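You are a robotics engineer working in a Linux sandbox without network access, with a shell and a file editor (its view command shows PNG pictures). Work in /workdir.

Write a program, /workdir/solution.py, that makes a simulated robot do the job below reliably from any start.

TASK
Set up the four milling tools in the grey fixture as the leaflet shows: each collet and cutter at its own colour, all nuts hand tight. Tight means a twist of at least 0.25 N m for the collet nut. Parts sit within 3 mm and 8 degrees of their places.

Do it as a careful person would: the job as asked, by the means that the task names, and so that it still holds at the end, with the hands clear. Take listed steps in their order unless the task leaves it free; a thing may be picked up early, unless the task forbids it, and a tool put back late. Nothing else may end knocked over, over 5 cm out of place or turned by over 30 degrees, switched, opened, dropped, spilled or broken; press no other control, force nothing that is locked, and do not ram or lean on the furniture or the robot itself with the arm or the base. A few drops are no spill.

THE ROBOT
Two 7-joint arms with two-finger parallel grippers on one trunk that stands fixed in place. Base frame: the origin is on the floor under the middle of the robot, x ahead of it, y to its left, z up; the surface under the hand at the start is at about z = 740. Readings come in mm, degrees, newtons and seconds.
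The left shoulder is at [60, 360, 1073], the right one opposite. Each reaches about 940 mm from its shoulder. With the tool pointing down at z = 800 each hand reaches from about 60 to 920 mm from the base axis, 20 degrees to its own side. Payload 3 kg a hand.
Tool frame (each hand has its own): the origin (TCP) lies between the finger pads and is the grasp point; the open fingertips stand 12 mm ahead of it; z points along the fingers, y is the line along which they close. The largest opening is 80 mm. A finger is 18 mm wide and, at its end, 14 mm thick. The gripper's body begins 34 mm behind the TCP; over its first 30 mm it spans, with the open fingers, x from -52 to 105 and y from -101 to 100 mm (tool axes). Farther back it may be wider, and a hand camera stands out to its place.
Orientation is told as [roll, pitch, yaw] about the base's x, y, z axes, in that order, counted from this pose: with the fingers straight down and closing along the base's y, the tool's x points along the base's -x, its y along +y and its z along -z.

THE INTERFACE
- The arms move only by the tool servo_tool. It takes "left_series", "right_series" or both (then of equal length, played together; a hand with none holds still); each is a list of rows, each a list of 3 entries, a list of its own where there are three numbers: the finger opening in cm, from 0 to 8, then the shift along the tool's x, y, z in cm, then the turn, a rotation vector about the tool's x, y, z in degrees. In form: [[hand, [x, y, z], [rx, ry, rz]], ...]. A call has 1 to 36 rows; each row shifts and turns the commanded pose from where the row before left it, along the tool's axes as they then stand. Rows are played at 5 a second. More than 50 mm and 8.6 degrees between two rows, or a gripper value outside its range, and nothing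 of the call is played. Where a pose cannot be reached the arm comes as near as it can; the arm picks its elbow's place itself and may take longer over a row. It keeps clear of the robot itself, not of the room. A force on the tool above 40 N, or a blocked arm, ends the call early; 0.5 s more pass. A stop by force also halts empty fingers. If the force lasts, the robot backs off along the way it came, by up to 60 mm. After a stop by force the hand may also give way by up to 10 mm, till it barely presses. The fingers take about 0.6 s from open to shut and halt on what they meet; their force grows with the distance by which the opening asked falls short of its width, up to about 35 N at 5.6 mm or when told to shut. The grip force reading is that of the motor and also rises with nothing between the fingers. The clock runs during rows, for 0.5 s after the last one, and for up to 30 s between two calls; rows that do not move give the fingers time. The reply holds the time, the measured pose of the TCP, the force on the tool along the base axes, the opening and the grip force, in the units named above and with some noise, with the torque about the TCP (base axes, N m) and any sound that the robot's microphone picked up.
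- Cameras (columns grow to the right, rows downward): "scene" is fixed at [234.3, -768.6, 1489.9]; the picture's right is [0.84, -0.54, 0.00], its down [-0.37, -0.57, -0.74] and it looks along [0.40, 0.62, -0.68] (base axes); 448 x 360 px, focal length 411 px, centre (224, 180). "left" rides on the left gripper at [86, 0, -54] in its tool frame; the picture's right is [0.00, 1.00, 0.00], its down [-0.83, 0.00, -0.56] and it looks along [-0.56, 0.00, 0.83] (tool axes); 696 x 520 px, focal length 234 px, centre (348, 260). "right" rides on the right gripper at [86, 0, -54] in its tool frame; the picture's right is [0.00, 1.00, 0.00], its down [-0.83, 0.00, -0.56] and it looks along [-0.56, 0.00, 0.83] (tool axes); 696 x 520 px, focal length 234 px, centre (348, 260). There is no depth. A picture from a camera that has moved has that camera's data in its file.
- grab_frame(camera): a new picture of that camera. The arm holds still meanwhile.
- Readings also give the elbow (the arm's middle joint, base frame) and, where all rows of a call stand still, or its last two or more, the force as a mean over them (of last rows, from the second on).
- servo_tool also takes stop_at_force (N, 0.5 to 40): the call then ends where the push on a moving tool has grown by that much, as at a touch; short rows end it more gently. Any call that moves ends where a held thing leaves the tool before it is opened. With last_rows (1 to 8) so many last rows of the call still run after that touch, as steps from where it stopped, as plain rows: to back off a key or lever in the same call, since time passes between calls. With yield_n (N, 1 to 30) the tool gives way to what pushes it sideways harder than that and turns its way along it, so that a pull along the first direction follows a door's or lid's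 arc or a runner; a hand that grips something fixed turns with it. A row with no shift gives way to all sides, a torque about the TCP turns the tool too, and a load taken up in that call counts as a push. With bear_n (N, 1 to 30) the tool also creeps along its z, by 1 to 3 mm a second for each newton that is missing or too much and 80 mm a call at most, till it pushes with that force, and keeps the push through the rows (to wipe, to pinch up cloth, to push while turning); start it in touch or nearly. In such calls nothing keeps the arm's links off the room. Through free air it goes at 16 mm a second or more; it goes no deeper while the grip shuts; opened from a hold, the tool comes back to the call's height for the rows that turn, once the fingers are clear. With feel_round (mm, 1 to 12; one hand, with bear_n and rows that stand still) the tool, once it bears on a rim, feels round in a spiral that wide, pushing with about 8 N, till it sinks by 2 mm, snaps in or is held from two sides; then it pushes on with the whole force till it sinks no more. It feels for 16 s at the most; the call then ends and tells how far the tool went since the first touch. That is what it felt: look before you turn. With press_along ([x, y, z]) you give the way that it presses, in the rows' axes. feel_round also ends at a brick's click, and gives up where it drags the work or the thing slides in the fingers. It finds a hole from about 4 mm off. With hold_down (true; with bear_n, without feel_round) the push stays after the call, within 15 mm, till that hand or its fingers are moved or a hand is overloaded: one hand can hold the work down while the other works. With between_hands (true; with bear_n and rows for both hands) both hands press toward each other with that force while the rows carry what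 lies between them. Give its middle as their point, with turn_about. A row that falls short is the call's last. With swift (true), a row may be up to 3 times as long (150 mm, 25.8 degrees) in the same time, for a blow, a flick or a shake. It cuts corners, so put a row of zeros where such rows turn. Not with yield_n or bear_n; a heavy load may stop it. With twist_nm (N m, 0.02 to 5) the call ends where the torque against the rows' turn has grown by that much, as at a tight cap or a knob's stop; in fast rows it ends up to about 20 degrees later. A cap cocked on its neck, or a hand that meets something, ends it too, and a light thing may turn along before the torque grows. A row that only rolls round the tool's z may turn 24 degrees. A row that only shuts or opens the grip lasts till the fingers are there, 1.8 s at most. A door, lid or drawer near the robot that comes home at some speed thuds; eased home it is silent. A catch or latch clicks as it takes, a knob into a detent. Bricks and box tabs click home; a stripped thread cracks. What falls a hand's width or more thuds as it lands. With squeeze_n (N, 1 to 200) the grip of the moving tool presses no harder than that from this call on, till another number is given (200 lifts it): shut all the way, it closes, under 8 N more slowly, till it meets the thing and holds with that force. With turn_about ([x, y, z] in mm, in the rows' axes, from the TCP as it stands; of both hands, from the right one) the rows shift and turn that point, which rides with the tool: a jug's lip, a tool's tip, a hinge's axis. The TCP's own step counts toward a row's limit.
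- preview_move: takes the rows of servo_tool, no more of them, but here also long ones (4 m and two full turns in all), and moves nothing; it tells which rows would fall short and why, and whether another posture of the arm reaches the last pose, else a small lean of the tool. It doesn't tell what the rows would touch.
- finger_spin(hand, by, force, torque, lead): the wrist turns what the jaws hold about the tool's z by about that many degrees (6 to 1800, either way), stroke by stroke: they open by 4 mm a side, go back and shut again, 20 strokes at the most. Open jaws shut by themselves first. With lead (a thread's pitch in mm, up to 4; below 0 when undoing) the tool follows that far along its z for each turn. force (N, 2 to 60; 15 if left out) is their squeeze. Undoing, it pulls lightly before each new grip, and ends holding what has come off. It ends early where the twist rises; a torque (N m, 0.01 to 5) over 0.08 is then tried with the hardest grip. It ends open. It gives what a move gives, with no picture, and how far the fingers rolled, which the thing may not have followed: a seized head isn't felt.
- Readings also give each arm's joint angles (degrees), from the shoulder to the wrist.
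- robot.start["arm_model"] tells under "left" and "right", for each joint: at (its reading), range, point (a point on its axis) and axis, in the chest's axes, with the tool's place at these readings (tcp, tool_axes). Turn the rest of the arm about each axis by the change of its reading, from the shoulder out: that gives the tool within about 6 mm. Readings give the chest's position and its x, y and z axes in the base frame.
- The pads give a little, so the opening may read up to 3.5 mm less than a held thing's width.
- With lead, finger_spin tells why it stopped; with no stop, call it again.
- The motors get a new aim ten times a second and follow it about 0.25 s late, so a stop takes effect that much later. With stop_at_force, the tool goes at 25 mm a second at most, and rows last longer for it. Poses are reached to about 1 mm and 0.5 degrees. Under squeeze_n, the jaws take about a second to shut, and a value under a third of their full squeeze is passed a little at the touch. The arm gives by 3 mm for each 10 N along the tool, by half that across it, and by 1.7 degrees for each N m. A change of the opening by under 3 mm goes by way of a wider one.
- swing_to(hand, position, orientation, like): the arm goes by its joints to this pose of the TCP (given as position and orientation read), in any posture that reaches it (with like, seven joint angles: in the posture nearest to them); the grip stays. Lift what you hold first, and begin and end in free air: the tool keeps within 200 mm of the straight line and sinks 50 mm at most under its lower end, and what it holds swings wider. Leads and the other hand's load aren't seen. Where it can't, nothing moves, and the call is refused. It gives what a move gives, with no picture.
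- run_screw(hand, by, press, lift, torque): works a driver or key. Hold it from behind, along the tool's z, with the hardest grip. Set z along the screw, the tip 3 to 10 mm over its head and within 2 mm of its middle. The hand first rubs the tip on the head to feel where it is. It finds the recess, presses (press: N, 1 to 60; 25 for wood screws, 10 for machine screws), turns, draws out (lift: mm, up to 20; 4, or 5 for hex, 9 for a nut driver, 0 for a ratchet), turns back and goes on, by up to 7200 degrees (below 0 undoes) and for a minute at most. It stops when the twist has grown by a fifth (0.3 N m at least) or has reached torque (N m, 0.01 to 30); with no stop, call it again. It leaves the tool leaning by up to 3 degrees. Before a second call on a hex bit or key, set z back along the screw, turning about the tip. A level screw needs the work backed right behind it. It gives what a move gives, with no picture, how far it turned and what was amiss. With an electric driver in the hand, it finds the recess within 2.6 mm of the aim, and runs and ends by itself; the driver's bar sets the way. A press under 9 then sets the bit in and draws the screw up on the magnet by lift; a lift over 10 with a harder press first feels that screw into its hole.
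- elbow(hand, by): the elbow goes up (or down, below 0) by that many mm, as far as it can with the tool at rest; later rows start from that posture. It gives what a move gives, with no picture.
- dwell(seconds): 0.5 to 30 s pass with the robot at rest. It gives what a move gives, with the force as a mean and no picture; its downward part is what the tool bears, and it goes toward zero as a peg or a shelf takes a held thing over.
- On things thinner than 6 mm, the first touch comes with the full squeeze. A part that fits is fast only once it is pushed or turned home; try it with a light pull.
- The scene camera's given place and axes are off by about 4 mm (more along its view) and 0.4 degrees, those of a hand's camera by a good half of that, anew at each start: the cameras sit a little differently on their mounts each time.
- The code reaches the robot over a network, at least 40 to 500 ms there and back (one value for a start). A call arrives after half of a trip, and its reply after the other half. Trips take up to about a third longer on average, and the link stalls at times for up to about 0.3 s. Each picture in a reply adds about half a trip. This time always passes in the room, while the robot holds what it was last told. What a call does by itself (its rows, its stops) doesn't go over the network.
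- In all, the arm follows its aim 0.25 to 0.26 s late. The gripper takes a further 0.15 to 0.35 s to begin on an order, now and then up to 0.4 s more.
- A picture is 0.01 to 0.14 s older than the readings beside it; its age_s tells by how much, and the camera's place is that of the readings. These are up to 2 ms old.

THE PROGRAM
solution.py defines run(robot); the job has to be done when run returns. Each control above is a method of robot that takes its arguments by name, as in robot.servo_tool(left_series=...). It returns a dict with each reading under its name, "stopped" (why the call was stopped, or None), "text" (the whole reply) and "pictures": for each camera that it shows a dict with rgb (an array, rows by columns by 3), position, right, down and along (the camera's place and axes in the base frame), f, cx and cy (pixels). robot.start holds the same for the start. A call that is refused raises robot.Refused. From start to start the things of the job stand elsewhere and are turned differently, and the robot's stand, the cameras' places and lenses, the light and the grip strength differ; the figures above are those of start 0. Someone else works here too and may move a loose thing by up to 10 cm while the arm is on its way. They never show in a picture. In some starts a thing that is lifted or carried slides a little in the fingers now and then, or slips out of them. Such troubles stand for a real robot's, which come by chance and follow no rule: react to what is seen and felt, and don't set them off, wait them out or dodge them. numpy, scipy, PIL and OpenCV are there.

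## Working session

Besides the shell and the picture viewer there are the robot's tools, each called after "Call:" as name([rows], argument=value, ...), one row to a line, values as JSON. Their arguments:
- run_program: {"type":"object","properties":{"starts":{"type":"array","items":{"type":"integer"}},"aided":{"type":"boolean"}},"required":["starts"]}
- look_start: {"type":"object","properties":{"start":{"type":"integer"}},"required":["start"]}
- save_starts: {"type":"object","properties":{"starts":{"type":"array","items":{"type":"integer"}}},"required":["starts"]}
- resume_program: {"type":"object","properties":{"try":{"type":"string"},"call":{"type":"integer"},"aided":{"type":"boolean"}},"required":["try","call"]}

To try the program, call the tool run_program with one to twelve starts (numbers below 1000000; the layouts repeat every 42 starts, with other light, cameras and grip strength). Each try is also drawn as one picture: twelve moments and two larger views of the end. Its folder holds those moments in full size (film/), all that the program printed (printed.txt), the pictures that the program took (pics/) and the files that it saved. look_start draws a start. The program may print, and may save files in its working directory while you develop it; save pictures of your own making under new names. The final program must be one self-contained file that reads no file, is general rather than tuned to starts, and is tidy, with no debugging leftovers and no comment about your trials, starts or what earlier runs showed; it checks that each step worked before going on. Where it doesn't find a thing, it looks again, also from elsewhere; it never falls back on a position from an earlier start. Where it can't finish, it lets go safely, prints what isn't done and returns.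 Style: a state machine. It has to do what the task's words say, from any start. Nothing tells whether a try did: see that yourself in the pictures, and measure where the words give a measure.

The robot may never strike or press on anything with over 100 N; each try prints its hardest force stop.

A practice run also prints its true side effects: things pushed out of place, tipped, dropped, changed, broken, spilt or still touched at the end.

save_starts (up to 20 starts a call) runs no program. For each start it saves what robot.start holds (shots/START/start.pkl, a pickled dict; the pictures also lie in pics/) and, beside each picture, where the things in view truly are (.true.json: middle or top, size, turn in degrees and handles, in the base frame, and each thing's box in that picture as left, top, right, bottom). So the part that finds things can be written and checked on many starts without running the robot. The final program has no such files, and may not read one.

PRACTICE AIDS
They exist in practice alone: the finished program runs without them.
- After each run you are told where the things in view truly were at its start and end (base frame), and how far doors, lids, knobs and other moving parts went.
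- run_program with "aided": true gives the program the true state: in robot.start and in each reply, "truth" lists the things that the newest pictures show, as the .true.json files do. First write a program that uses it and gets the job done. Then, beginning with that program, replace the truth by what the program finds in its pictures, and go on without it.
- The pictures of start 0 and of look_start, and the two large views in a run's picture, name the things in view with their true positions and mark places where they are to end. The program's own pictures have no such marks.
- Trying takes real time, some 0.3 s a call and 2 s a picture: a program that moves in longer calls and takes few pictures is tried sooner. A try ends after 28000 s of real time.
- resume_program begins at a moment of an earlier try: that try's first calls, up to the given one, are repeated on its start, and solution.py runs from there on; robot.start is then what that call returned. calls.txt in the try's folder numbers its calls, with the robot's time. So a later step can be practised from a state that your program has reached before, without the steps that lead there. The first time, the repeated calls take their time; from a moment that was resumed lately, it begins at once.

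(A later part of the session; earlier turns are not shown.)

View /workdir/viz/a.png

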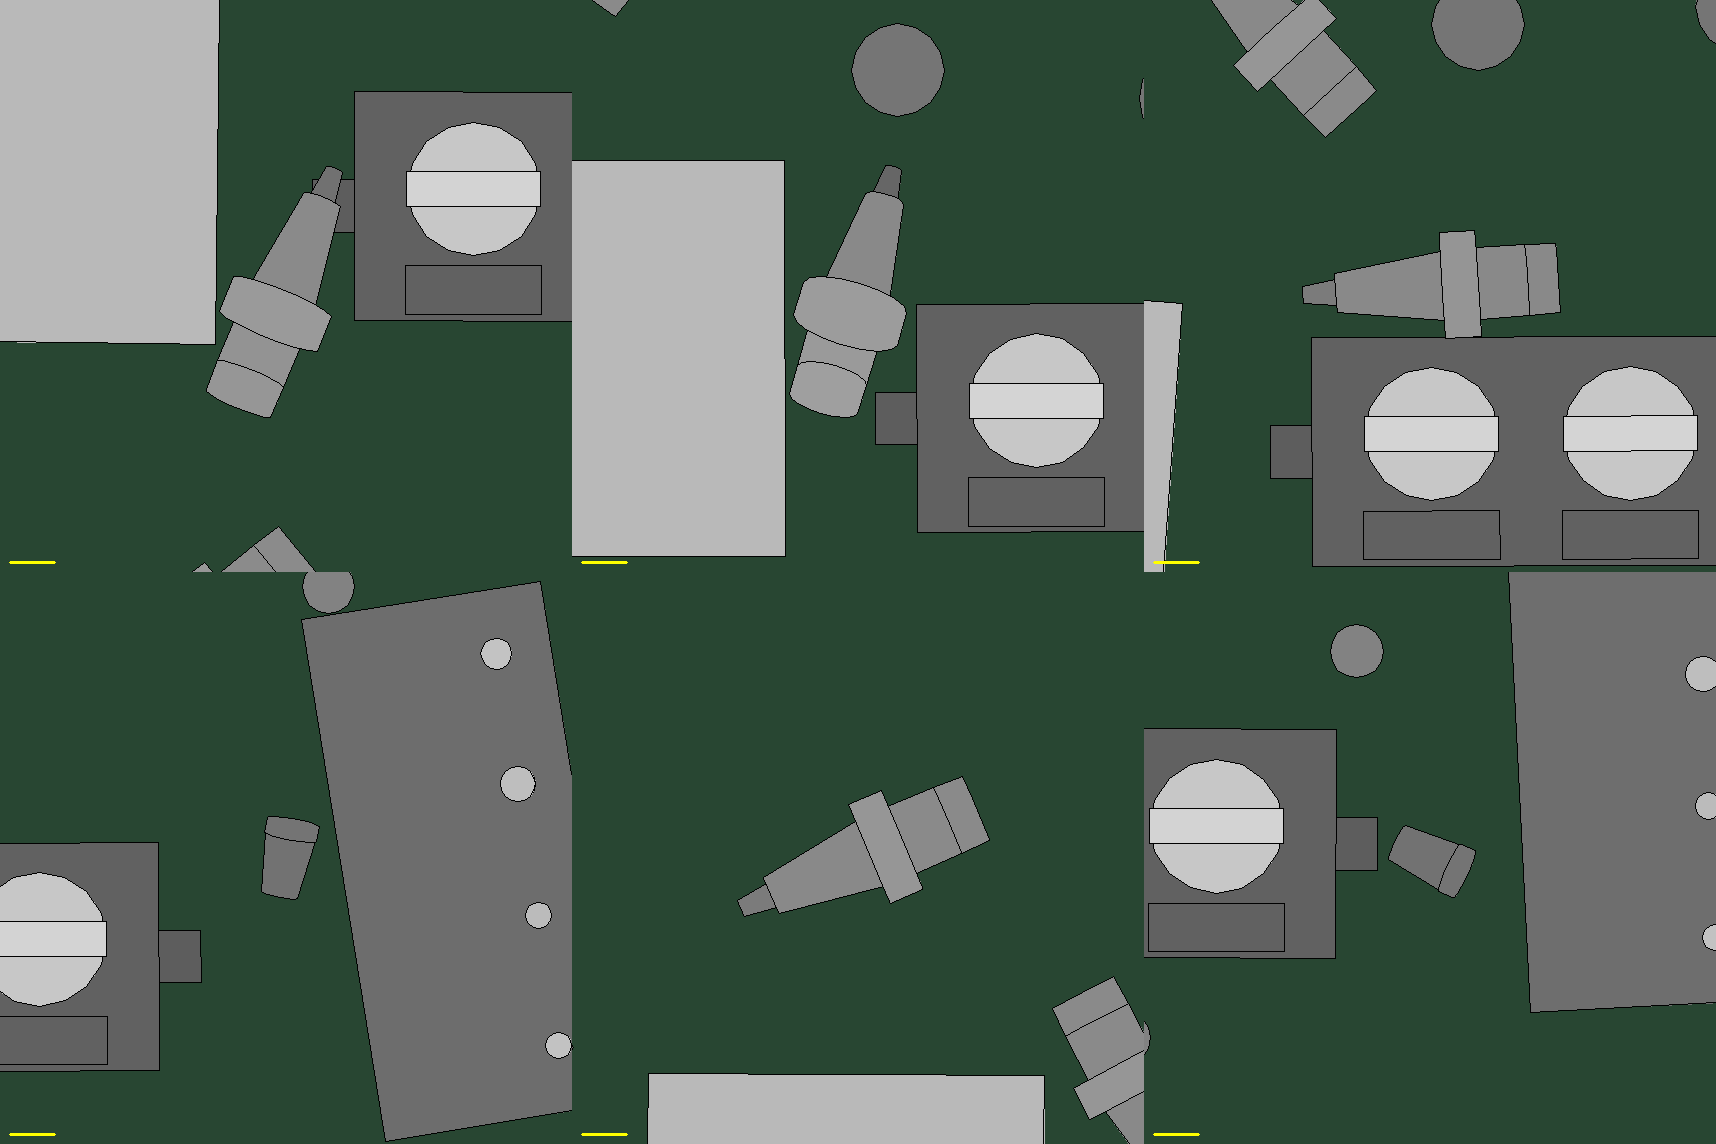

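```bash
cd /workdir; ls; ls src tools scenes; wc -l src/*.py; cat src/a_base.py; cat src/b_shapes.py
```

```text
pics
runs
scenes
shots
solution.py
src
start0
tools
viz
scenes:
1.pkl
12.pkl
13.pkl
15.pkl
18.pkl
2.pkl
24.pkl
32.pkl
35.pkl
38.pkl
4.pkl
41.pkl

src:
a_base.py
b_shapes.py
c_arm.py
d_vision.py
e_plan.py

tools:
build.sh
dev.py
ef.py
ev.py
evall.sh
kin.py
lg.py
lib0.py
m1.pkl
m1.py
m2.pkl
m2.py
m3.py
off.py
scn.py
top.py
truth.py
vz.py
   73 src/a_base.py
  287 src/b_shapes.py
  161 src/c_arm.py
  312 src/d_vision.py
  135 src/e_plan.py
  968 total
"""Sets up four milling tools in the fixture: holders, collets, cutters, then nuts.

Lengths are in mm and angles in degrees, in the robot's base frame unless said otherwise.
"""
from collections import Counter
from dataclasses import dataclass, field, replace
from enum import Enum, IntEnum, auto
from functools import cache
from itertools import product

import cv2
import numpy as np
from scipy import ndimage
from scipy.spatial.transform import Rotation

# ---------------------------------------------------------------- geometry

TABLE = 740.0
UP = np.array([0.0, 0.0, 1.0])
FINGERS_DOWN = np.diag([-1.0, 1.0, -1.0])


class Setback(Exception):
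    """A step did not work out; the state machine looks again and carries on."""


def unit(v):
    v = np.asarray(v, float)
    return v / np.maximum(np.linalg.norm(v, axis=-1, keepdims=True), 1e-9)


def turned(vector):
    """The rotation matrix of a rotation vector."""
    return Rotation.from_rotvec(vector, degrees=True).as_matrix()


def turn_between(a, b):
    """The rotation vector that leads from axes a to axes b."""
    return Rotation.from_matrix(b @ np.swapaxes(a, -1, -2)).as_rotvec(degrees=True)


def angle_between(a, b):
    return np.degrees(np.arccos(np.clip(np.sum(a * b, axis=-1), -1, 1)))


def heading(yaw, rise=0.0):
    yaw, rise = np.radians(yaw), np.radians(rise)
    return np.array([np.cos(yaw) * np.cos(rise), np.sin(yaw) * np.cos(rise), np.sin(rise)])


def axes_along(axis):
    """Axes whose z is the given direction."""
    x = unit(np.cross([0, 1, 0] if abs(axis[2]) > 0.7 else UP, axis))
    return np.stack([x, np.cross(axis, x), axis], axis=1)


def tool_axes(yaw, lean=0.0):
    """The tool pointing down, leant about its closing line (camera up above 0), then turned."""
    angles = np.stack(np.broadcast_arrays(yaw, lean), axis=-1)
    return Rotation.from_euler("ZY", angles, degrees=True).as_matrix() @ FINGERS_DOWN


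def circle(count):
    """Level directions, evenly spread."""
    angles = np.linspace(0, 2 * np.pi, count, endpoint=False)
    return np.column_stack([np.cos(angles), np.sin(angles), np.zeros(count)])


def grid(*ranges):
    """All combinations of the given values, one a row."""
    return np.stack(np.meshgrid(*ranges, indexing="ij"), axis=-1).reshape(-1, len(ranges)).astype(float)


# ---------------------------------------------------------------- shapes

class Look(IntEnum):
    """What a surface looks like in a picture."""
    RED = 0
    YELLOW = auto()
    GREEN = auto()
    BLUE = auto()
    GOLD = auto()
    WOOD = auto()
    PAPER = auto()
    BENCH = auto()
    STEEL = auto()
    BLACK = auto()
    GREY = auto()
    NOT_WOOD = auto()
    ANY = auto()


COLOURS = (Look.RED, Look.YELLOW, Look.GREEN, Look.BLUE)


@dataclass
class Solid:
    """A box (size: half its width and depth) or a rod (size: its radius at either end)."""
    centre: np.ndarray
    axes: np.ndarray
    half_length: float
    size: tuple
    is_rod: bool
    look: Look

    @classmethod
    def box(cls, low, high, look=Look.ANY):
        half = np.subtract(high, low) / 2
        return cls(low + half, np.eye(3), half[2], tuple(half[:2]), False, look)

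    @classmethod
    def rod(cls, low, high, radii, y=0.0):
        return cls(np.array([0, y, (low + high) / 2]), np.eye(3), (high - low) / 2, radii, True, Look.ANY)

    def moved(self, origin, axes):
        return replace(self, centre=origin + axes @ self.centre, axes=axes @ self.axes)

    def ends(self):
        """The outlines of its two end faces."""
        if self.is_rod:
            rims = np.multiply.outer(self.size, circle(16))
        else:
            rims = np.stack([grid([-1, 1], [-1, 1], [0]) * [*self.size, 0]] * 2)
        return self.centre + (rims + np.multiply.outer([[-1], [1]], UP * self.half_length)) @ self.axes.T

    def distance(self, points):
        x, y, z = ((points - self.centre) @ self.axes).T
        if self.is_rod:
            gaps = [np.hypot(x, y) - np.interp(z, [-self.half_length, self.half_length], self.size)]
        else:
            gaps = [np.abs(x) - self.size[0], np.abs(y) - self.size[1]]
        gaps = np.array(gaps + [np.abs(z) - self.half_length])
        return np.sqrt((np.maximum(gaps, 0) ** 2).sum(axis=0)) + np.minimum(gaps.max(axis=0), 0)


def distance(solids, points, cap):
    """How far the points are from the solids, counted up to cap."""
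    flat = points.reshape(-1, 3)
    gap = np.full(len(flat), float(cap))
    x, y, z = flat.T.copy()
    for solid in solids:
        corners = solid.ends().reshape(-1, 3)
        low, high = corners.min(axis=0) - cap, corners.max(axis=0) + cap
        near = np.flatnonzero((z < high[2]) & (x > low[0]) & (x < high[0]) & (y > low[1]) & (y < high[1]))
        if len(near):
            gap[near] = np.minimum(gap[near], solid.distance(flat[near]))
    return gap.reshape(points.shape[:-1])


def line(start, end, spacing=5.0):
    """Points along an edge, each with the edge's direction."""
    step = np.subtract(end, start, dtype=float)
    n = int(np.ceil(np.linalg.norm(step) / spacing))
    return np.hstack([start + np.outer(np.arange(n) + 0.5, step / n), np.tile(unit(step), (n, 1))])


def rim(centre, radius, count):
    return np.hstack([centre + radius * circle(count), np.cross(UP, circle(count))])


def rectangle(xs, ys, z, spacing=5.0):
    corners = grid(xs, ys, [z])[[0, 1, 3, 2, 0]]
    return np.vstack([line(a, b, spacing) for a, b in zip(corners, corners[1:])])


def patch(points, look, normals=UP):
    """Points on a surface, each with its normal and its look."""
    return np.column_stack([points[:, :3], np.broadcast_to(normals, (len(points), 3)), np.full(len(points), look)])


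@dataclass(eq=False)
class Shape:
    """A thing in its own frame: what it fills, how it looks, and how it can rest."""
    name: str
    solids: list
    skin: np.ndarray
    edges: np.ndarray
    mark: tuple                  # its most telling spot: place, look and radius
    rests: tuple = ((0, 0),)     # tilt of its z, and height of its origin above what bears it

    def outline(self, eye):
        return self.edges


@dataclass(eq=False)
class Lathe(Shape):
    """A part that is round about its z."""
    profile: np.ndarray = None   # height and radius, from the foot round the outside to the top
    grips: tuple = ()            # height, width, and whether it can be fitted when held there

    @classmethod
    def of(cls, name, faces, **more):
        """Faces are the profile's corners, each with the look of the face that ends there."""
        profile = np.array([face[:2] for face in faces], float)
        solids, skin = [], []
        for (z0, r0), (z1, r1), (_, _, look) in zip(profile, profile[1:], faces[1:]):
            if z1 > z0:
                solids.append(Solid.rod(z0, z1, (r0, r1)))
            if look is not None:
                share = np.tile([0.2, 0.8, 0.5], 4)[:, None]
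                points = circle(12) * (r0 + (r1 - r0) * share) + UP * (z0 + (z1 - z0) * share)
                skin.append(patch(points, look, unit(circle(12) * (z1 - z0) - UP * (r1 - r0))))
        edges = np.vstack([rim(UP * z, r, int(12 + r)) for z, r in profile if r > 0])
        return cls(name, solids, np.vstack(skin), edges, profile=profile, **more)

    @property
    def foot(self):
        return self.profile[0, 0]

    @property
    def top(self):
        return self.profile[-1, 0]

    def outline(self, eye):
        """Its rims and its contour, as far as it does not hide them itself."""
        edges = [self.edges]
        for (z0, r0), (z1, r1) in zip(self.profile, self.profile[1:]):
            spread = (r0 + (r1 - r0) * (eye[2] - z0) / max(z1 - z0, 1e-6)) / max(np.hypot(*eye[:2]), 1e-6)
            if z1 > z0 and abs(spread) < 1:
                for sign in (-1, 1):
                    out = heading(np.degrees(np.arctan2(eye[1], eye[0]) + sign * np.arccos(spread)))
                    edges.append(line(out * r0 + UP * z0, out * r1 + UP * z1, 2.0))
        edges = np.vstack(edges)
        rays = edges[:, None, :3] + unit(eye - edges[:, :3])[:, None] * np.geomspace(1.5, 70, 16)[:, None]
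        radius = np.interp(rays[..., 2], *self.profile[1:-1].T, left=0, right=0)
        return edges[(np.hypot(rays[..., 0], rays[..., 1]) > radius - 0.2).all(axis=1)]


@dataclass(eq=False)
class Body:
    """A shape at a place."""
    shape: Shape
    origin: np.ndarray
    axes: np.ndarray
    grade: float = 0.0           # how well the pictures bear it out

    @property
    def axis(self):
        return self.axes[:, 2]

    @property
    def solids(self):
        return [solid.moved(self.origin, self.axes) for solid in self.shape.solids]

    def at(self, points):
        return self.origin + np.asarray(points, float) @ self.axes.T


def solids_of(bodies):
    return [solid for body in bodies for solid in body.solids]


# ---------------------------------------------------------------- the things of the job

SOCKETS = dict(zip(COLOURS, (135.6, 45.2, -45.2, -135.6)))
PLATE_TOP, SOCKET_TOP, KEY_TOP = 11.6, 79.5, 88.0
HOLE_FLOOR = 6.0
BENCH = np.array([[-385, 480], [-660, 660]])   # its extent about the fixture, which is bolted to it


def fixture_shape():
    solids = [Solid.box((-60, -190, 0), (44, 190, PLATE_TOP), Look.GREY), Solid.box((-20, -209, 0), (4, 209, 9))]
    skin, edges = [], [rectangle((-60, 44), (-190, 190), PLATE_TOP, 8)]
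    for colour, y in SOCKETS.items():
        top = np.array([0, y, SOCKET_TOP])
        solids += [Solid.rod(PLATE_TOP, SOCKET_TOP, (30.4, 30.4), y),
                   Solid.box(top + [-8, -30.5, 0], (8, y + 30.5, KEY_TOP)),
                   Solid.box((-57, y - 31, PLATE_TOP), (-35, y + 31, PLATE_TOP + 0.1), colour)]
        skin += [patch(grid([-51, -41], y + np.array([-25, -18, 18, 25]), [PLATE_TOP]), colour),
                 patch(top + 24 * circle(4), Look.STEEL)]
        rims = np.vstack([rim(top, 30.4, 48), rim(top, 17.3, 32)])
        edges += [rims[np.abs(rims[:, 0]) > 12], rectangle((-56, -36), (y - 30, y + 30), PLATE_TOP)]
    mark = ((-46, SOCKETS[Look.YELLOW], PLATE_TOP), Look.YELLOW, 20)
    return Shape("fixture", solids, np.vstack(skin), np.vstack(edges), mark)


def wooden_shape(name, x, y, height):
    def border(margin):
        return rectangle((-x - margin, x + margin), (-y - margin, y + margin), height, 25)

    skin = [patch(border(-4), Look.WOOD), patch(border(-18), Look.WOOD), patch(border(8), Look.NOT_WOOD)]
    return Shape(name, [Solid.box((-x, -y, 0), (x, y, height), Look.WOOD)], np.vstack(skin),
                 rectangle((-x, x), (-y, y), height, 8), ((0, 0, height), Look.WOOD, 50))


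def leaflet_shape():
    face = turned([0, 20, 0])
    solids = [Solid.box((0, -212, 0), (90, 212, 284)).moved(np.zeros(3), face)]
    skin = [patch(grid([0], np.linspace(-200, 200, 15), [12, 110, 125]) @ face.T, Look.PAPER),
            patch(grid([-12, -30], np.linspace(-200, 200, 15), [0]), Look.BENCH),
            patch(grid([0, 15, 30], [-240, -225, 225, 240], [0]), Look.BENCH)]
    edges = [line((0, -210, 0), (0, 210, 0), 10)] + [line((0, y, 0), face @ (0, y, 150), 8) for y in (-210, 210)]
    return Shape("leaflet", solids, np.vstack(skin), np.vstack(edges), ((55, 0, 15), Look.PAPER, 60))


def collet_shape(colour, bore):
    faces = [(-17, bore, None), (-17, 8.5, Look.STEEL), (10, 11.5, None), (10, 12, None), (17, 12, colour),
             (17, bore, colour)]
    return Lathe.of(f"{colour.name.lower()} collet", faces, mark=((0, 0, 14), colour, 10),
                    rests=((0, 17), (83, 11), (180, 17)), grips=((18, 24, True), (0, 22, False)))


def cutter_shape(colour, shank, head, shoulder, tip, length):
    faces = [(0, 0, None), (0, shank, None), (40, shank, None), (45.5, shank, colour), (50, head, None),
             (shoulder, head, Look.GOLD), (length, tip, None), (length, 0, None)]
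    faces = [(z - 35, r, look) for z, r, look in faces]
    return Lathe.of(f"{colour.name.lower()} cutter", faces, mark=((0, 0, 20), Look.GOLD, 6),
                    rests=((0, 35), (86, head - 1)), grips=((20, 2 * head, True),))


FIXTURE = fixture_shape()
FURNITURE = (wooden_shape("carrier", 90, 90, 70), wooden_shape("block", 120, 55, 20), leaflet_shape())
HOLDER = Lathe.of(
    "tool holder",
    [(-58, 0, None), (-58, 4, None), (-43, 6, Look.BLACK), (-43, 9, None), (5.5, 16, Look.STEEL),
     (5.5, 24.5, Look.BLACK), (21.5, 24.5, Look.BLACK), (21.5, 16.5, Look.BLACK), (44, 16.5, Look.STEEL),
     (58, 16, Look.STEEL), (58, 12, Look.STEEL)],
    mark=((0, 0, 13), Look.BLACK, 16), rests=((90, 23), (74, 21), (0, 58)),
    grips=((41, 33, True), (-8, 28, False), (13.5, 49, False)))
NUT = Lathe.of(
    "collet nut",
    [(-12.5, 16, None), (-12.5, 21, Look.BLACK), (12.5, 21, Look.BLACK), (12.5, 18.5, None), (12.5, 9, Look.STEEL)],
    mark=((0, 0, 12), Look.STEEL, 20), rests=((0, 12.5), (90, 21), (180, 12.5)), grips=((11, 42, True), (0, 42, False)))
CUTTER_SIZES = dict(zip(COLOURS, [(3, 6, 61, 2.5, 66), (4, 7, 56, 1.5, 71), (5, 6, 69, 5, 70), (6, 8, 67, 7, 68)]))
COLLETS = {colour: collet_shape(colour, sizes[0] + 0.4) for colour, sizes in CUTTER_SIZES.items()}
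CUTTERS = {colour: cutter_shape(colour, *sizes) for colour, sizes in CUTTER_SIZES.items()}


# ---------------------------------------------------------------- the hand

def loft(near, far, spacing):
    """Points on a tapered block, given its two end faces as (x from, x to, y from, y to, z)."""
    near, far = np.array(near, float), np.array(far, float)
    levels = np.linspace(0, 1, int(np.ceil(abs(far[4] - near[4]) / spacing)) + 1)
    points = []
    for share in levels:
        x0, x1, y0, y1, z = near + (far - near) * share
        face = grid(*[np.linspace(a, b, int(np.ceil((b - a) / spacing)) + 1) for a, b in ((x0, x1), (y0, y1))], [z])
        border = np.isin(face[:, 0], (x0, x1)) | np.isin(face[:, 1], (y0, y1))
        points.append(face[border | (share == 0)])
    return np.vstack(points)


FINGER = (loft((-9, 9, 0, 14, 12), (-9, 9, 0, 16, -8), 7), loft((-9, 9, 3, 16, -8), (-10.5, 10.5, 8, 26, -36), 10))


def fingers(opening, pieces=FINGER):
    """Points on both fingers in the tool's frame, for one opening or many."""
    finger = np.vstack(pieces) + np.multiply.outer(opening, [[0, 0.5, 0]])
    return np.concatenate([finger, finger * [1, -1, 1]], axis=-2)


HAND = np.vstack([loft((-16, 16, -101, 101, -35), (-32, 32, -101, 101, -98), 16),
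                  loft((-52, -29, -16, 16, -40), (-52, -29, -16, 16, -88), 16),
                  loft((71, 106, -15, 15, -47), (71, 106, -15, 15, -85), 12),
                  loft((40, 72, -8, 8, -72), (25, 57, -8, 8, -92), 16),
                  grid([0], [0], [-105, -130, -160]).repeat(16, axis=0) + np.tile(46 * circle(16), (3, 1)),
                  loft((-35, 35, -90, -45, -108), (-35, 35, -90, -45, -150), 25)])
```

```bash
cd /workdir; cat src/c_arm.py; cat src/e_plan.py
```

```text
# ---------------------------------------------------------------- arms

class Linkage:
    """The kinematics of one arm, for many postures at a time."""

    REST = np.array([0.0, 20.0, 0.0, 100.0, 0.0, 60.0, -45.0])
    HOME = np.array([0.0, -5.0, 0.0, 115.0, 0.0, 70.0, 0.0])
    STIFFNESS = np.array([0.1, 0.1, 1.0, 0.0, 0.4, 0.1, 0.05])
    STRAIGHT_ELBOW = 35.0
    LEVER = 300.0

    def __init__(self, model, chest):
        self.zero = np.array(model["at"])
        self.low, self.high = (np.array(model["range"]) + [7, -7]).T
        self.low[3] = self.STRAIGHT_ELBOW
        self.points = np.array(model["point"]) + chest
        self.lines = unit(model["axis"])
        self.tcp = np.array(model["tcp"]) + chest
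        self.axes = Rotation.from_matrix(np.array(model["tool_axes"]).T).as_matrix()

    def forward(self, q):
        """The TCP, the tool's axes, and each joint's point and direction."""
        angle = np.radians(q - self.zero)[:, :, None, None]
        turn, shift = np.tile(np.eye(3), (len(q), 1, 1)), np.zeros((len(q), 3))
        points, lines = [], []
        for j, (point, line) in enumerate(zip(self.points, self.lines)):
            points.append(turn @ point + shift)
            lines.append(turn @ line)
            k = np.cross(np.eye(3), line)
            turn = turn @ (np.eye(3) + np.sin(angle[:, j]) * k + (1 - np.cos(angle[:, j])) * (k @ k))
            shift = points[-1] - turn @ point
        return turn @ self.tcp + shift, turn @ self.axes, np.stack(points, 1), np.stack(lines, 1)

    def solve(self, place, axes, q, rounds, relax=0):
        """Postures for the poses, starting from q, and which of them get there."""
        for i in range(rounds):
            tcp, now, points, lines = self.forward(q)
            error = np.hstack([(place - tcp) / self.LEVER, np.radians(turn_between(now, axes))])
            jac = np.concatenate([np.cross(lines, tcp[:, None] - points) / self.LEVER, lines], axis=2)
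            pull = np.radians(self.REST - q) * self.STIFFNESS * (0.3 if i < relax else 0.0)
            step = pull
            for _ in range(2):
                wanted = error - np.einsum("nji,nj->ni", jac, pull)
                gram = np.einsum("nji,njk->nik", jac, jac) + 1e-3 * np.eye(6)
                step = pull + (jac @ np.linalg.solve(gram, wanted[..., None]))[..., 0]
                stuck = ((q <= self.low) & (step < 0)) | ((q >= self.high) & (step > 0))
                jac, pull = jac * ~stuck[..., None], pull * ~stuck
            step = np.degrees(step)
            step /= np.maximum(1, np.abs(step).max(axis=1, keepdims=True) / 25)
            q = np.clip(q + step, self.low, self.high)
        tcp, now = self.forward(q)[:2]
        near = np.linalg.norm(place - tcp, axis=1) < 0.7
        return q, near & (np.linalg.norm(turn_between(now, axes), axis=1) < 0.3)

    def postures(self, place, axes):
        """An easy posture for each pose, and which of the poses can be reached."""
        seeds = np.tile(self.REST, (len(place), 1))
        reach = place - self.points[0]
        seeds[:, 0] = np.degrees(np.arctan2(reach[:, 1], reach[:, 0])) * np.sign(self.lines[0, 2])
        best, gap = seeds.copy(), np.full(len(place), np.inf)
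        for roll in np.linspace(self.low[6], self.high[6], 9):
            seeds[:, 6] = roll
            off = np.linalg.norm(turn_between(self.forward(seeds)[1], axes), axis=1)
            best[off < gap], gap = seeds[off < gap], np.minimum(off, gap)
        return self.solve(place, axes, best, 26, relax=16)

    def strain(self, q):
        """How awkward postures are: near the joints' ends, or with the elbow swung out."""
        room = np.minimum(q - self.low, self.high - q)
        return (np.maximum(0, 1 - room / 20) ** 2).sum(axis=1) * 2 + (q[:, 2] / 50) ** 2


class Arm:
    """One arm with its gripper and camera."""

    PARK = np.array([-45.0, -10.0, 0.0, 125.0, 0.0, 65.0, -45.0])

    def __init__(self, robot, side):
        self.robot, self.side = robot, side
        self.reply = robot.start
        self.linkage = Linkage(robot.start["arm_model"][side], np.array(robot.start["chest position"]))
        self.opening = min(80.0, self.reading("gripper_width"))
        self.mount_error = np.zeros(6)

    def reading(self, name):
        return np.array(self.reply[f"{self.side}_{name}"], float)

    @property
    def place(self):
        return self.reading("position")

    @property
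    def axes(self):
        return Rotation.from_euler("xyz", self.reading("orientation"), degrees=True).as_matrix() @ FINGERS_DOWN

    @property
    def posture(self):
        return self.reading("joint angles")

    @property
    def width(self):
        return float(self.reading("gripper_width"))

    def call(self, control, **arguments):
        """Use one of the robot's controls; returns why it was stopped, if it was."""
        try:
            self.reply = getattr(self.robot, control)(**arguments)
        except self.robot.Refused as refusal:
            raise Setback(f"{control} was refused: {refusal}") from refusal
        return self.reply["stopped"]

    def play(self, steps, **options):
        """Play (shift, turn) steps along the tool's axes."""
        rows = [[float(self.opening) / 10, [float(v) / 10 for v in shift], [float(v) for v in turn]]
                for shift, turn in steps]
        for i in range(0, len(rows), 36):
            stopped = self.call("servo_tool", **{f"{self.side}_series": rows[i:i + 36]}, **options)
            if stopped:
                return stopped
        return None

    def hold_still(self, rows=1, **options):
        return self.play([(np.zeros(3), np.zeros(3))] * rows, **options)

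    def set_fingers(self, opening, **options):
        self.opening = min(80.0, opening)
        return self.hold_still(**options)

    def glide(self, place, axes=None, step=40.0, **options):
        """Move the tool along a straight line, by so many mm a row."""
        start = self.axes
        shift = place - self.place
        turn = np.zeros(3) if axes is None else start.T @ turn_between(start, axes)
        n = int(max(1, np.ceil(np.linalg.norm(shift) / step), np.ceil(np.linalg.norm(turn) / 8)))
        return self.play([((start @ turned(turn * i / n)).T @ shift / n, turn / n) for i in range(n)], **options)

    def settle(self, place, axes, within=0.5):
        """Take out what is left of the error after a move."""
        for _ in range(3):
            if np.linalg.norm(place - self.place) < within and np.linalg.norm(turn_between(self.axes, axes)) < 0.6:
                return
            self.glide(place, axes, step=10)

    def swing(self, q):
        """Go to a posture by the joints, in legs short enough to keep near the straight way."""
        start = self.posture
        legs = int(np.ceil(np.abs((q - start) * [1, 1, 1, 1, 1, 1, 0.4]).max() / 60))
        for i in range(1, legs + 1):
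            via = start + (q - start) * i / legs
            place, axes = (v[0] for v in self.linkage.forward(via[None])[:2])
            angles = Rotation.from_matrix(axes @ FINGERS_DOWN).as_euler("xyz", degrees=True)
            stopped = self.call("swing_to", hand=self.side, position=place.tolist(),
                                orientation=angles.tolist(), like=via.tolist())
            if stopped:
                raise Setback(f"a swing was stopped: {stopped}")

    def shoot(self):
        self.hold_still()
        return Shot(self, self.robot.grab_frame(camera=self.side)["pictures"][self.side])


# ---------------------------------------------------------------- planning

HOVER = 70.0
CAMERA = np.array([86.0, 0.0, -54.0])
NARROW, WIDE = 7.0, 16.0        # how much wider than a part the fingers open


@dataclass
class Poses:
    """Poses of the tool to choose from, each with the hold that it stands for and its cost."""
    places: np.ndarray
    axes: np.ndarray
    widths: np.ndarray
    tags: np.ndarray
    costs: np.ndarray
    openings: np.ndarray = None
    postures: np.ndarray = None

    def __len__(self):
        return len(self.costs)

    def __getitem__(self, which):
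        return Poses(*(None if column is None else column[which] for column in vars(self).values()))

    def charged(self, costs, most=None):
        """The poses that are still possible with these costs added, the cheapest first."""
        costs = self.costs + costs
        return replace(self, costs=costs)[np.argsort(costs)[:np.isfinite(costs).sum()][:most]]

    def carry(self, points):
        return self.places[:, None] + points @ np.swapaxes(self.axes, 1, 2)


def crowding(gap, need, easy):
    """The cost of a gap: endless under what is needed, and fading as it widens."""
    return np.where(gap < need, np.inf, 5 * np.exp((need - np.maximum(gap, need)) / easy))


def swept_gap(solids, points, cap):
    """For each set of points, the least gap to the solids on the way straight up."""
    gap = np.full(len(points), float(cap))
    for rise in (0, 12, 30, 55):
        free = gap > 0
        gap[free] = np.minimum(gap[free], distance(solids, points[free] + UP * rise, cap).min(axis=1))
    return gap


def arm_gap(linkage, postures, solids):
    """The least gap round the wrist and the forearm."""
    joints = linkage.forward(postures)[2]
    balls = np.concatenate([joints[:, 6:], np.linspace(joints[:, 5], joints[:, 3], 6, axis=1)], axis=1)
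    return np.minimum(distance(solids, balls, 120), balls[..., 2] - TABLE).min(axis=1) - 70


def with_room(poses, solids, beside_fingers):
    """The poses at which the hand has room, each with the opening that suits it."""
    low = poses.carry(fingers(poses.widths + WIDE))[..., 2].min(axis=1) - TABLE
    poses = poses.charged(crowding(low, 2, 1))
    by_slack = []
    for slack, cost in ((NARROW, 0.6), (WIDE, 0.0)):
        tips = poses.carry(fingers(poses.widths + slack))
        by_slack.append(cost + crowding(swept_gap(beside_fingers, tips, 12), 1.5, 2.5))
    poses.openings = poses.widths + np.where(by_slack[0] < by_slack[1], NARROW, WIDE)
    poses = poses.charged(np.minimum(*by_slack))
    hand = poses.carry(HAND)
    return poses.charged(crowding(np.minimum(swept_gap(solids, hand, 30), hand[..., 2].min(axis=1) - TABLE), 4, 6))


def in_reach(arm, poses, solids):
    """The poses that the arm reaches, each with its posture at the hover above."""
    poses = poses.charged(np.where(np.linalg.norm(poses.places - arm.linkage.points[0], axis=1) < 990, 0, np.inf))
    if not len(poses):
        return poses
    low, reached = arm.linkage.postures(poses.places, poses.axes)
    poses.postures, hovers = arm.linkage.solve(poses.places + UP * HOVER, poses.axes, low, 8)
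    costs = arm.linkage.strain(low) + crowding(arm_gap(arm.linkage, low, solids), 10, 10)
    return poses.charged(np.where(reached & hovers, costs, np.inf))


@cache
def holds_of(shape):
    """The ways to hold a part: height on its axis, width, slant of the tool, the TCP's setback, cost, fit to set."""
    holds = []
    for (height, width, fit_to_set), slant, back in product(shape.grips, range(-150, 151, 10), (0, 4, 8)):
        axes = tool_axes(0, slant)
        tcp = UP * height - axes[:, 2] * back
        pads = distance(shape.solids, tcp + fingers(width) @ axes.T, 5)
        hand = distance(shape.solids, tcp + HAND @ axes.T, 10)
        if pads.min() > -1.2 and hand.min() > 5 and (back == 0 or abs(slant) > 35):
            cost = back / 4 + (slant / (100 if shape is HOLDER else 40)) ** 2 * fit_to_set
            holds.append((height, width, slant, back, cost, fit_to_set and abs(slant) <= 90))
    return np.array(holds)


def poses_round(body, tags, step=10, lean=60):
    """The tool's poses all round a part for these holds, with the fingers pointing down within lean."""
    tags, azimuths = grid(tags, np.arange(0, 360, step)).T
    tags = tags.astype(int)
    heights, widths, slants, backs, costs, _ = holds_of(body.shape)[tags].T
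    axes = axes_along(body.axis) @ tool_axes(azimuths, slants)
    places = body.origin + np.outer(heights, body.axis) - axes[:, :, 2] * backs[:, None]
    leans, askew = angle_between(axes[:, :, 2], -UP), np.abs(angle_between(axes[:, :, 1], UP) - 90)
    costs = np.where((leans < lean + 1) & (askew < 41), costs + (leans / 60) ** 2 + (askew / 15) ** 2, np.inf)
    return Poses(places, axes, widths, tags, np.zeros(len(tags))).charged(costs)


def picks_of(part, solids):
    """The poses at which there is room to take a part, dearer where it is hidden from the camera above."""
    poses = with_room(poses_round(part, np.arange(len(holds_of(part.shape)))), solids, solids)
    eyes = poses.carry(CAMERA[None]) + UP * HOVER
    marks = part.at(np.outer([part.shape.foot / 2, part.shape.top], UP))
    sight = np.linspace(marks + 0 * eyes, eyes, 16, axis=2)[:, :, 2:]
    return poses.charged(2.0 * (distance(solids, sight, 5).min(axis=2) < 0).mean(axis=1))


def route(arm, goal, solids, load):
    """The postures that lead to the goal: up, across and down, as low as is clear for the hand and its load."""
    linkage = arm.linkage
    points = np.vstack([HAND, fingers(arm.opening), load])
    for middle in ([], [linkage.HOME]):
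        ends = np.array([arm.posture, goal])
        places, axes = linkage.forward(ends)[:2]
        for level in np.arange(places[:, 2].min(), 1200, 25):
            raised = np.maximum(places, [-np.inf, -np.inf, level])
            ends, reached = linkage.solve(raised, axes, ends, 6)
            stops = [ends[0], *middle, ends[1]]
            way = np.vstack([np.linspace(a, b, int(np.abs(b - a).max() / 3) + 2) for a, b in zip(stops, stops[1:])])
            tcps, turns = linkage.forward(way)[:2]
            swept = tcps[:, None] + points @ np.swapaxes(turns, 1, 2)
            if (reached.all() and swept[..., 2].min() > TABLE + 25 and distance(solids, swept, 25).min() > 20
                    and arm_gap(linkage, way, solids).min() > 20):
                return stops + [goal]
    raise Setback("there is no clear way for the arm")
```

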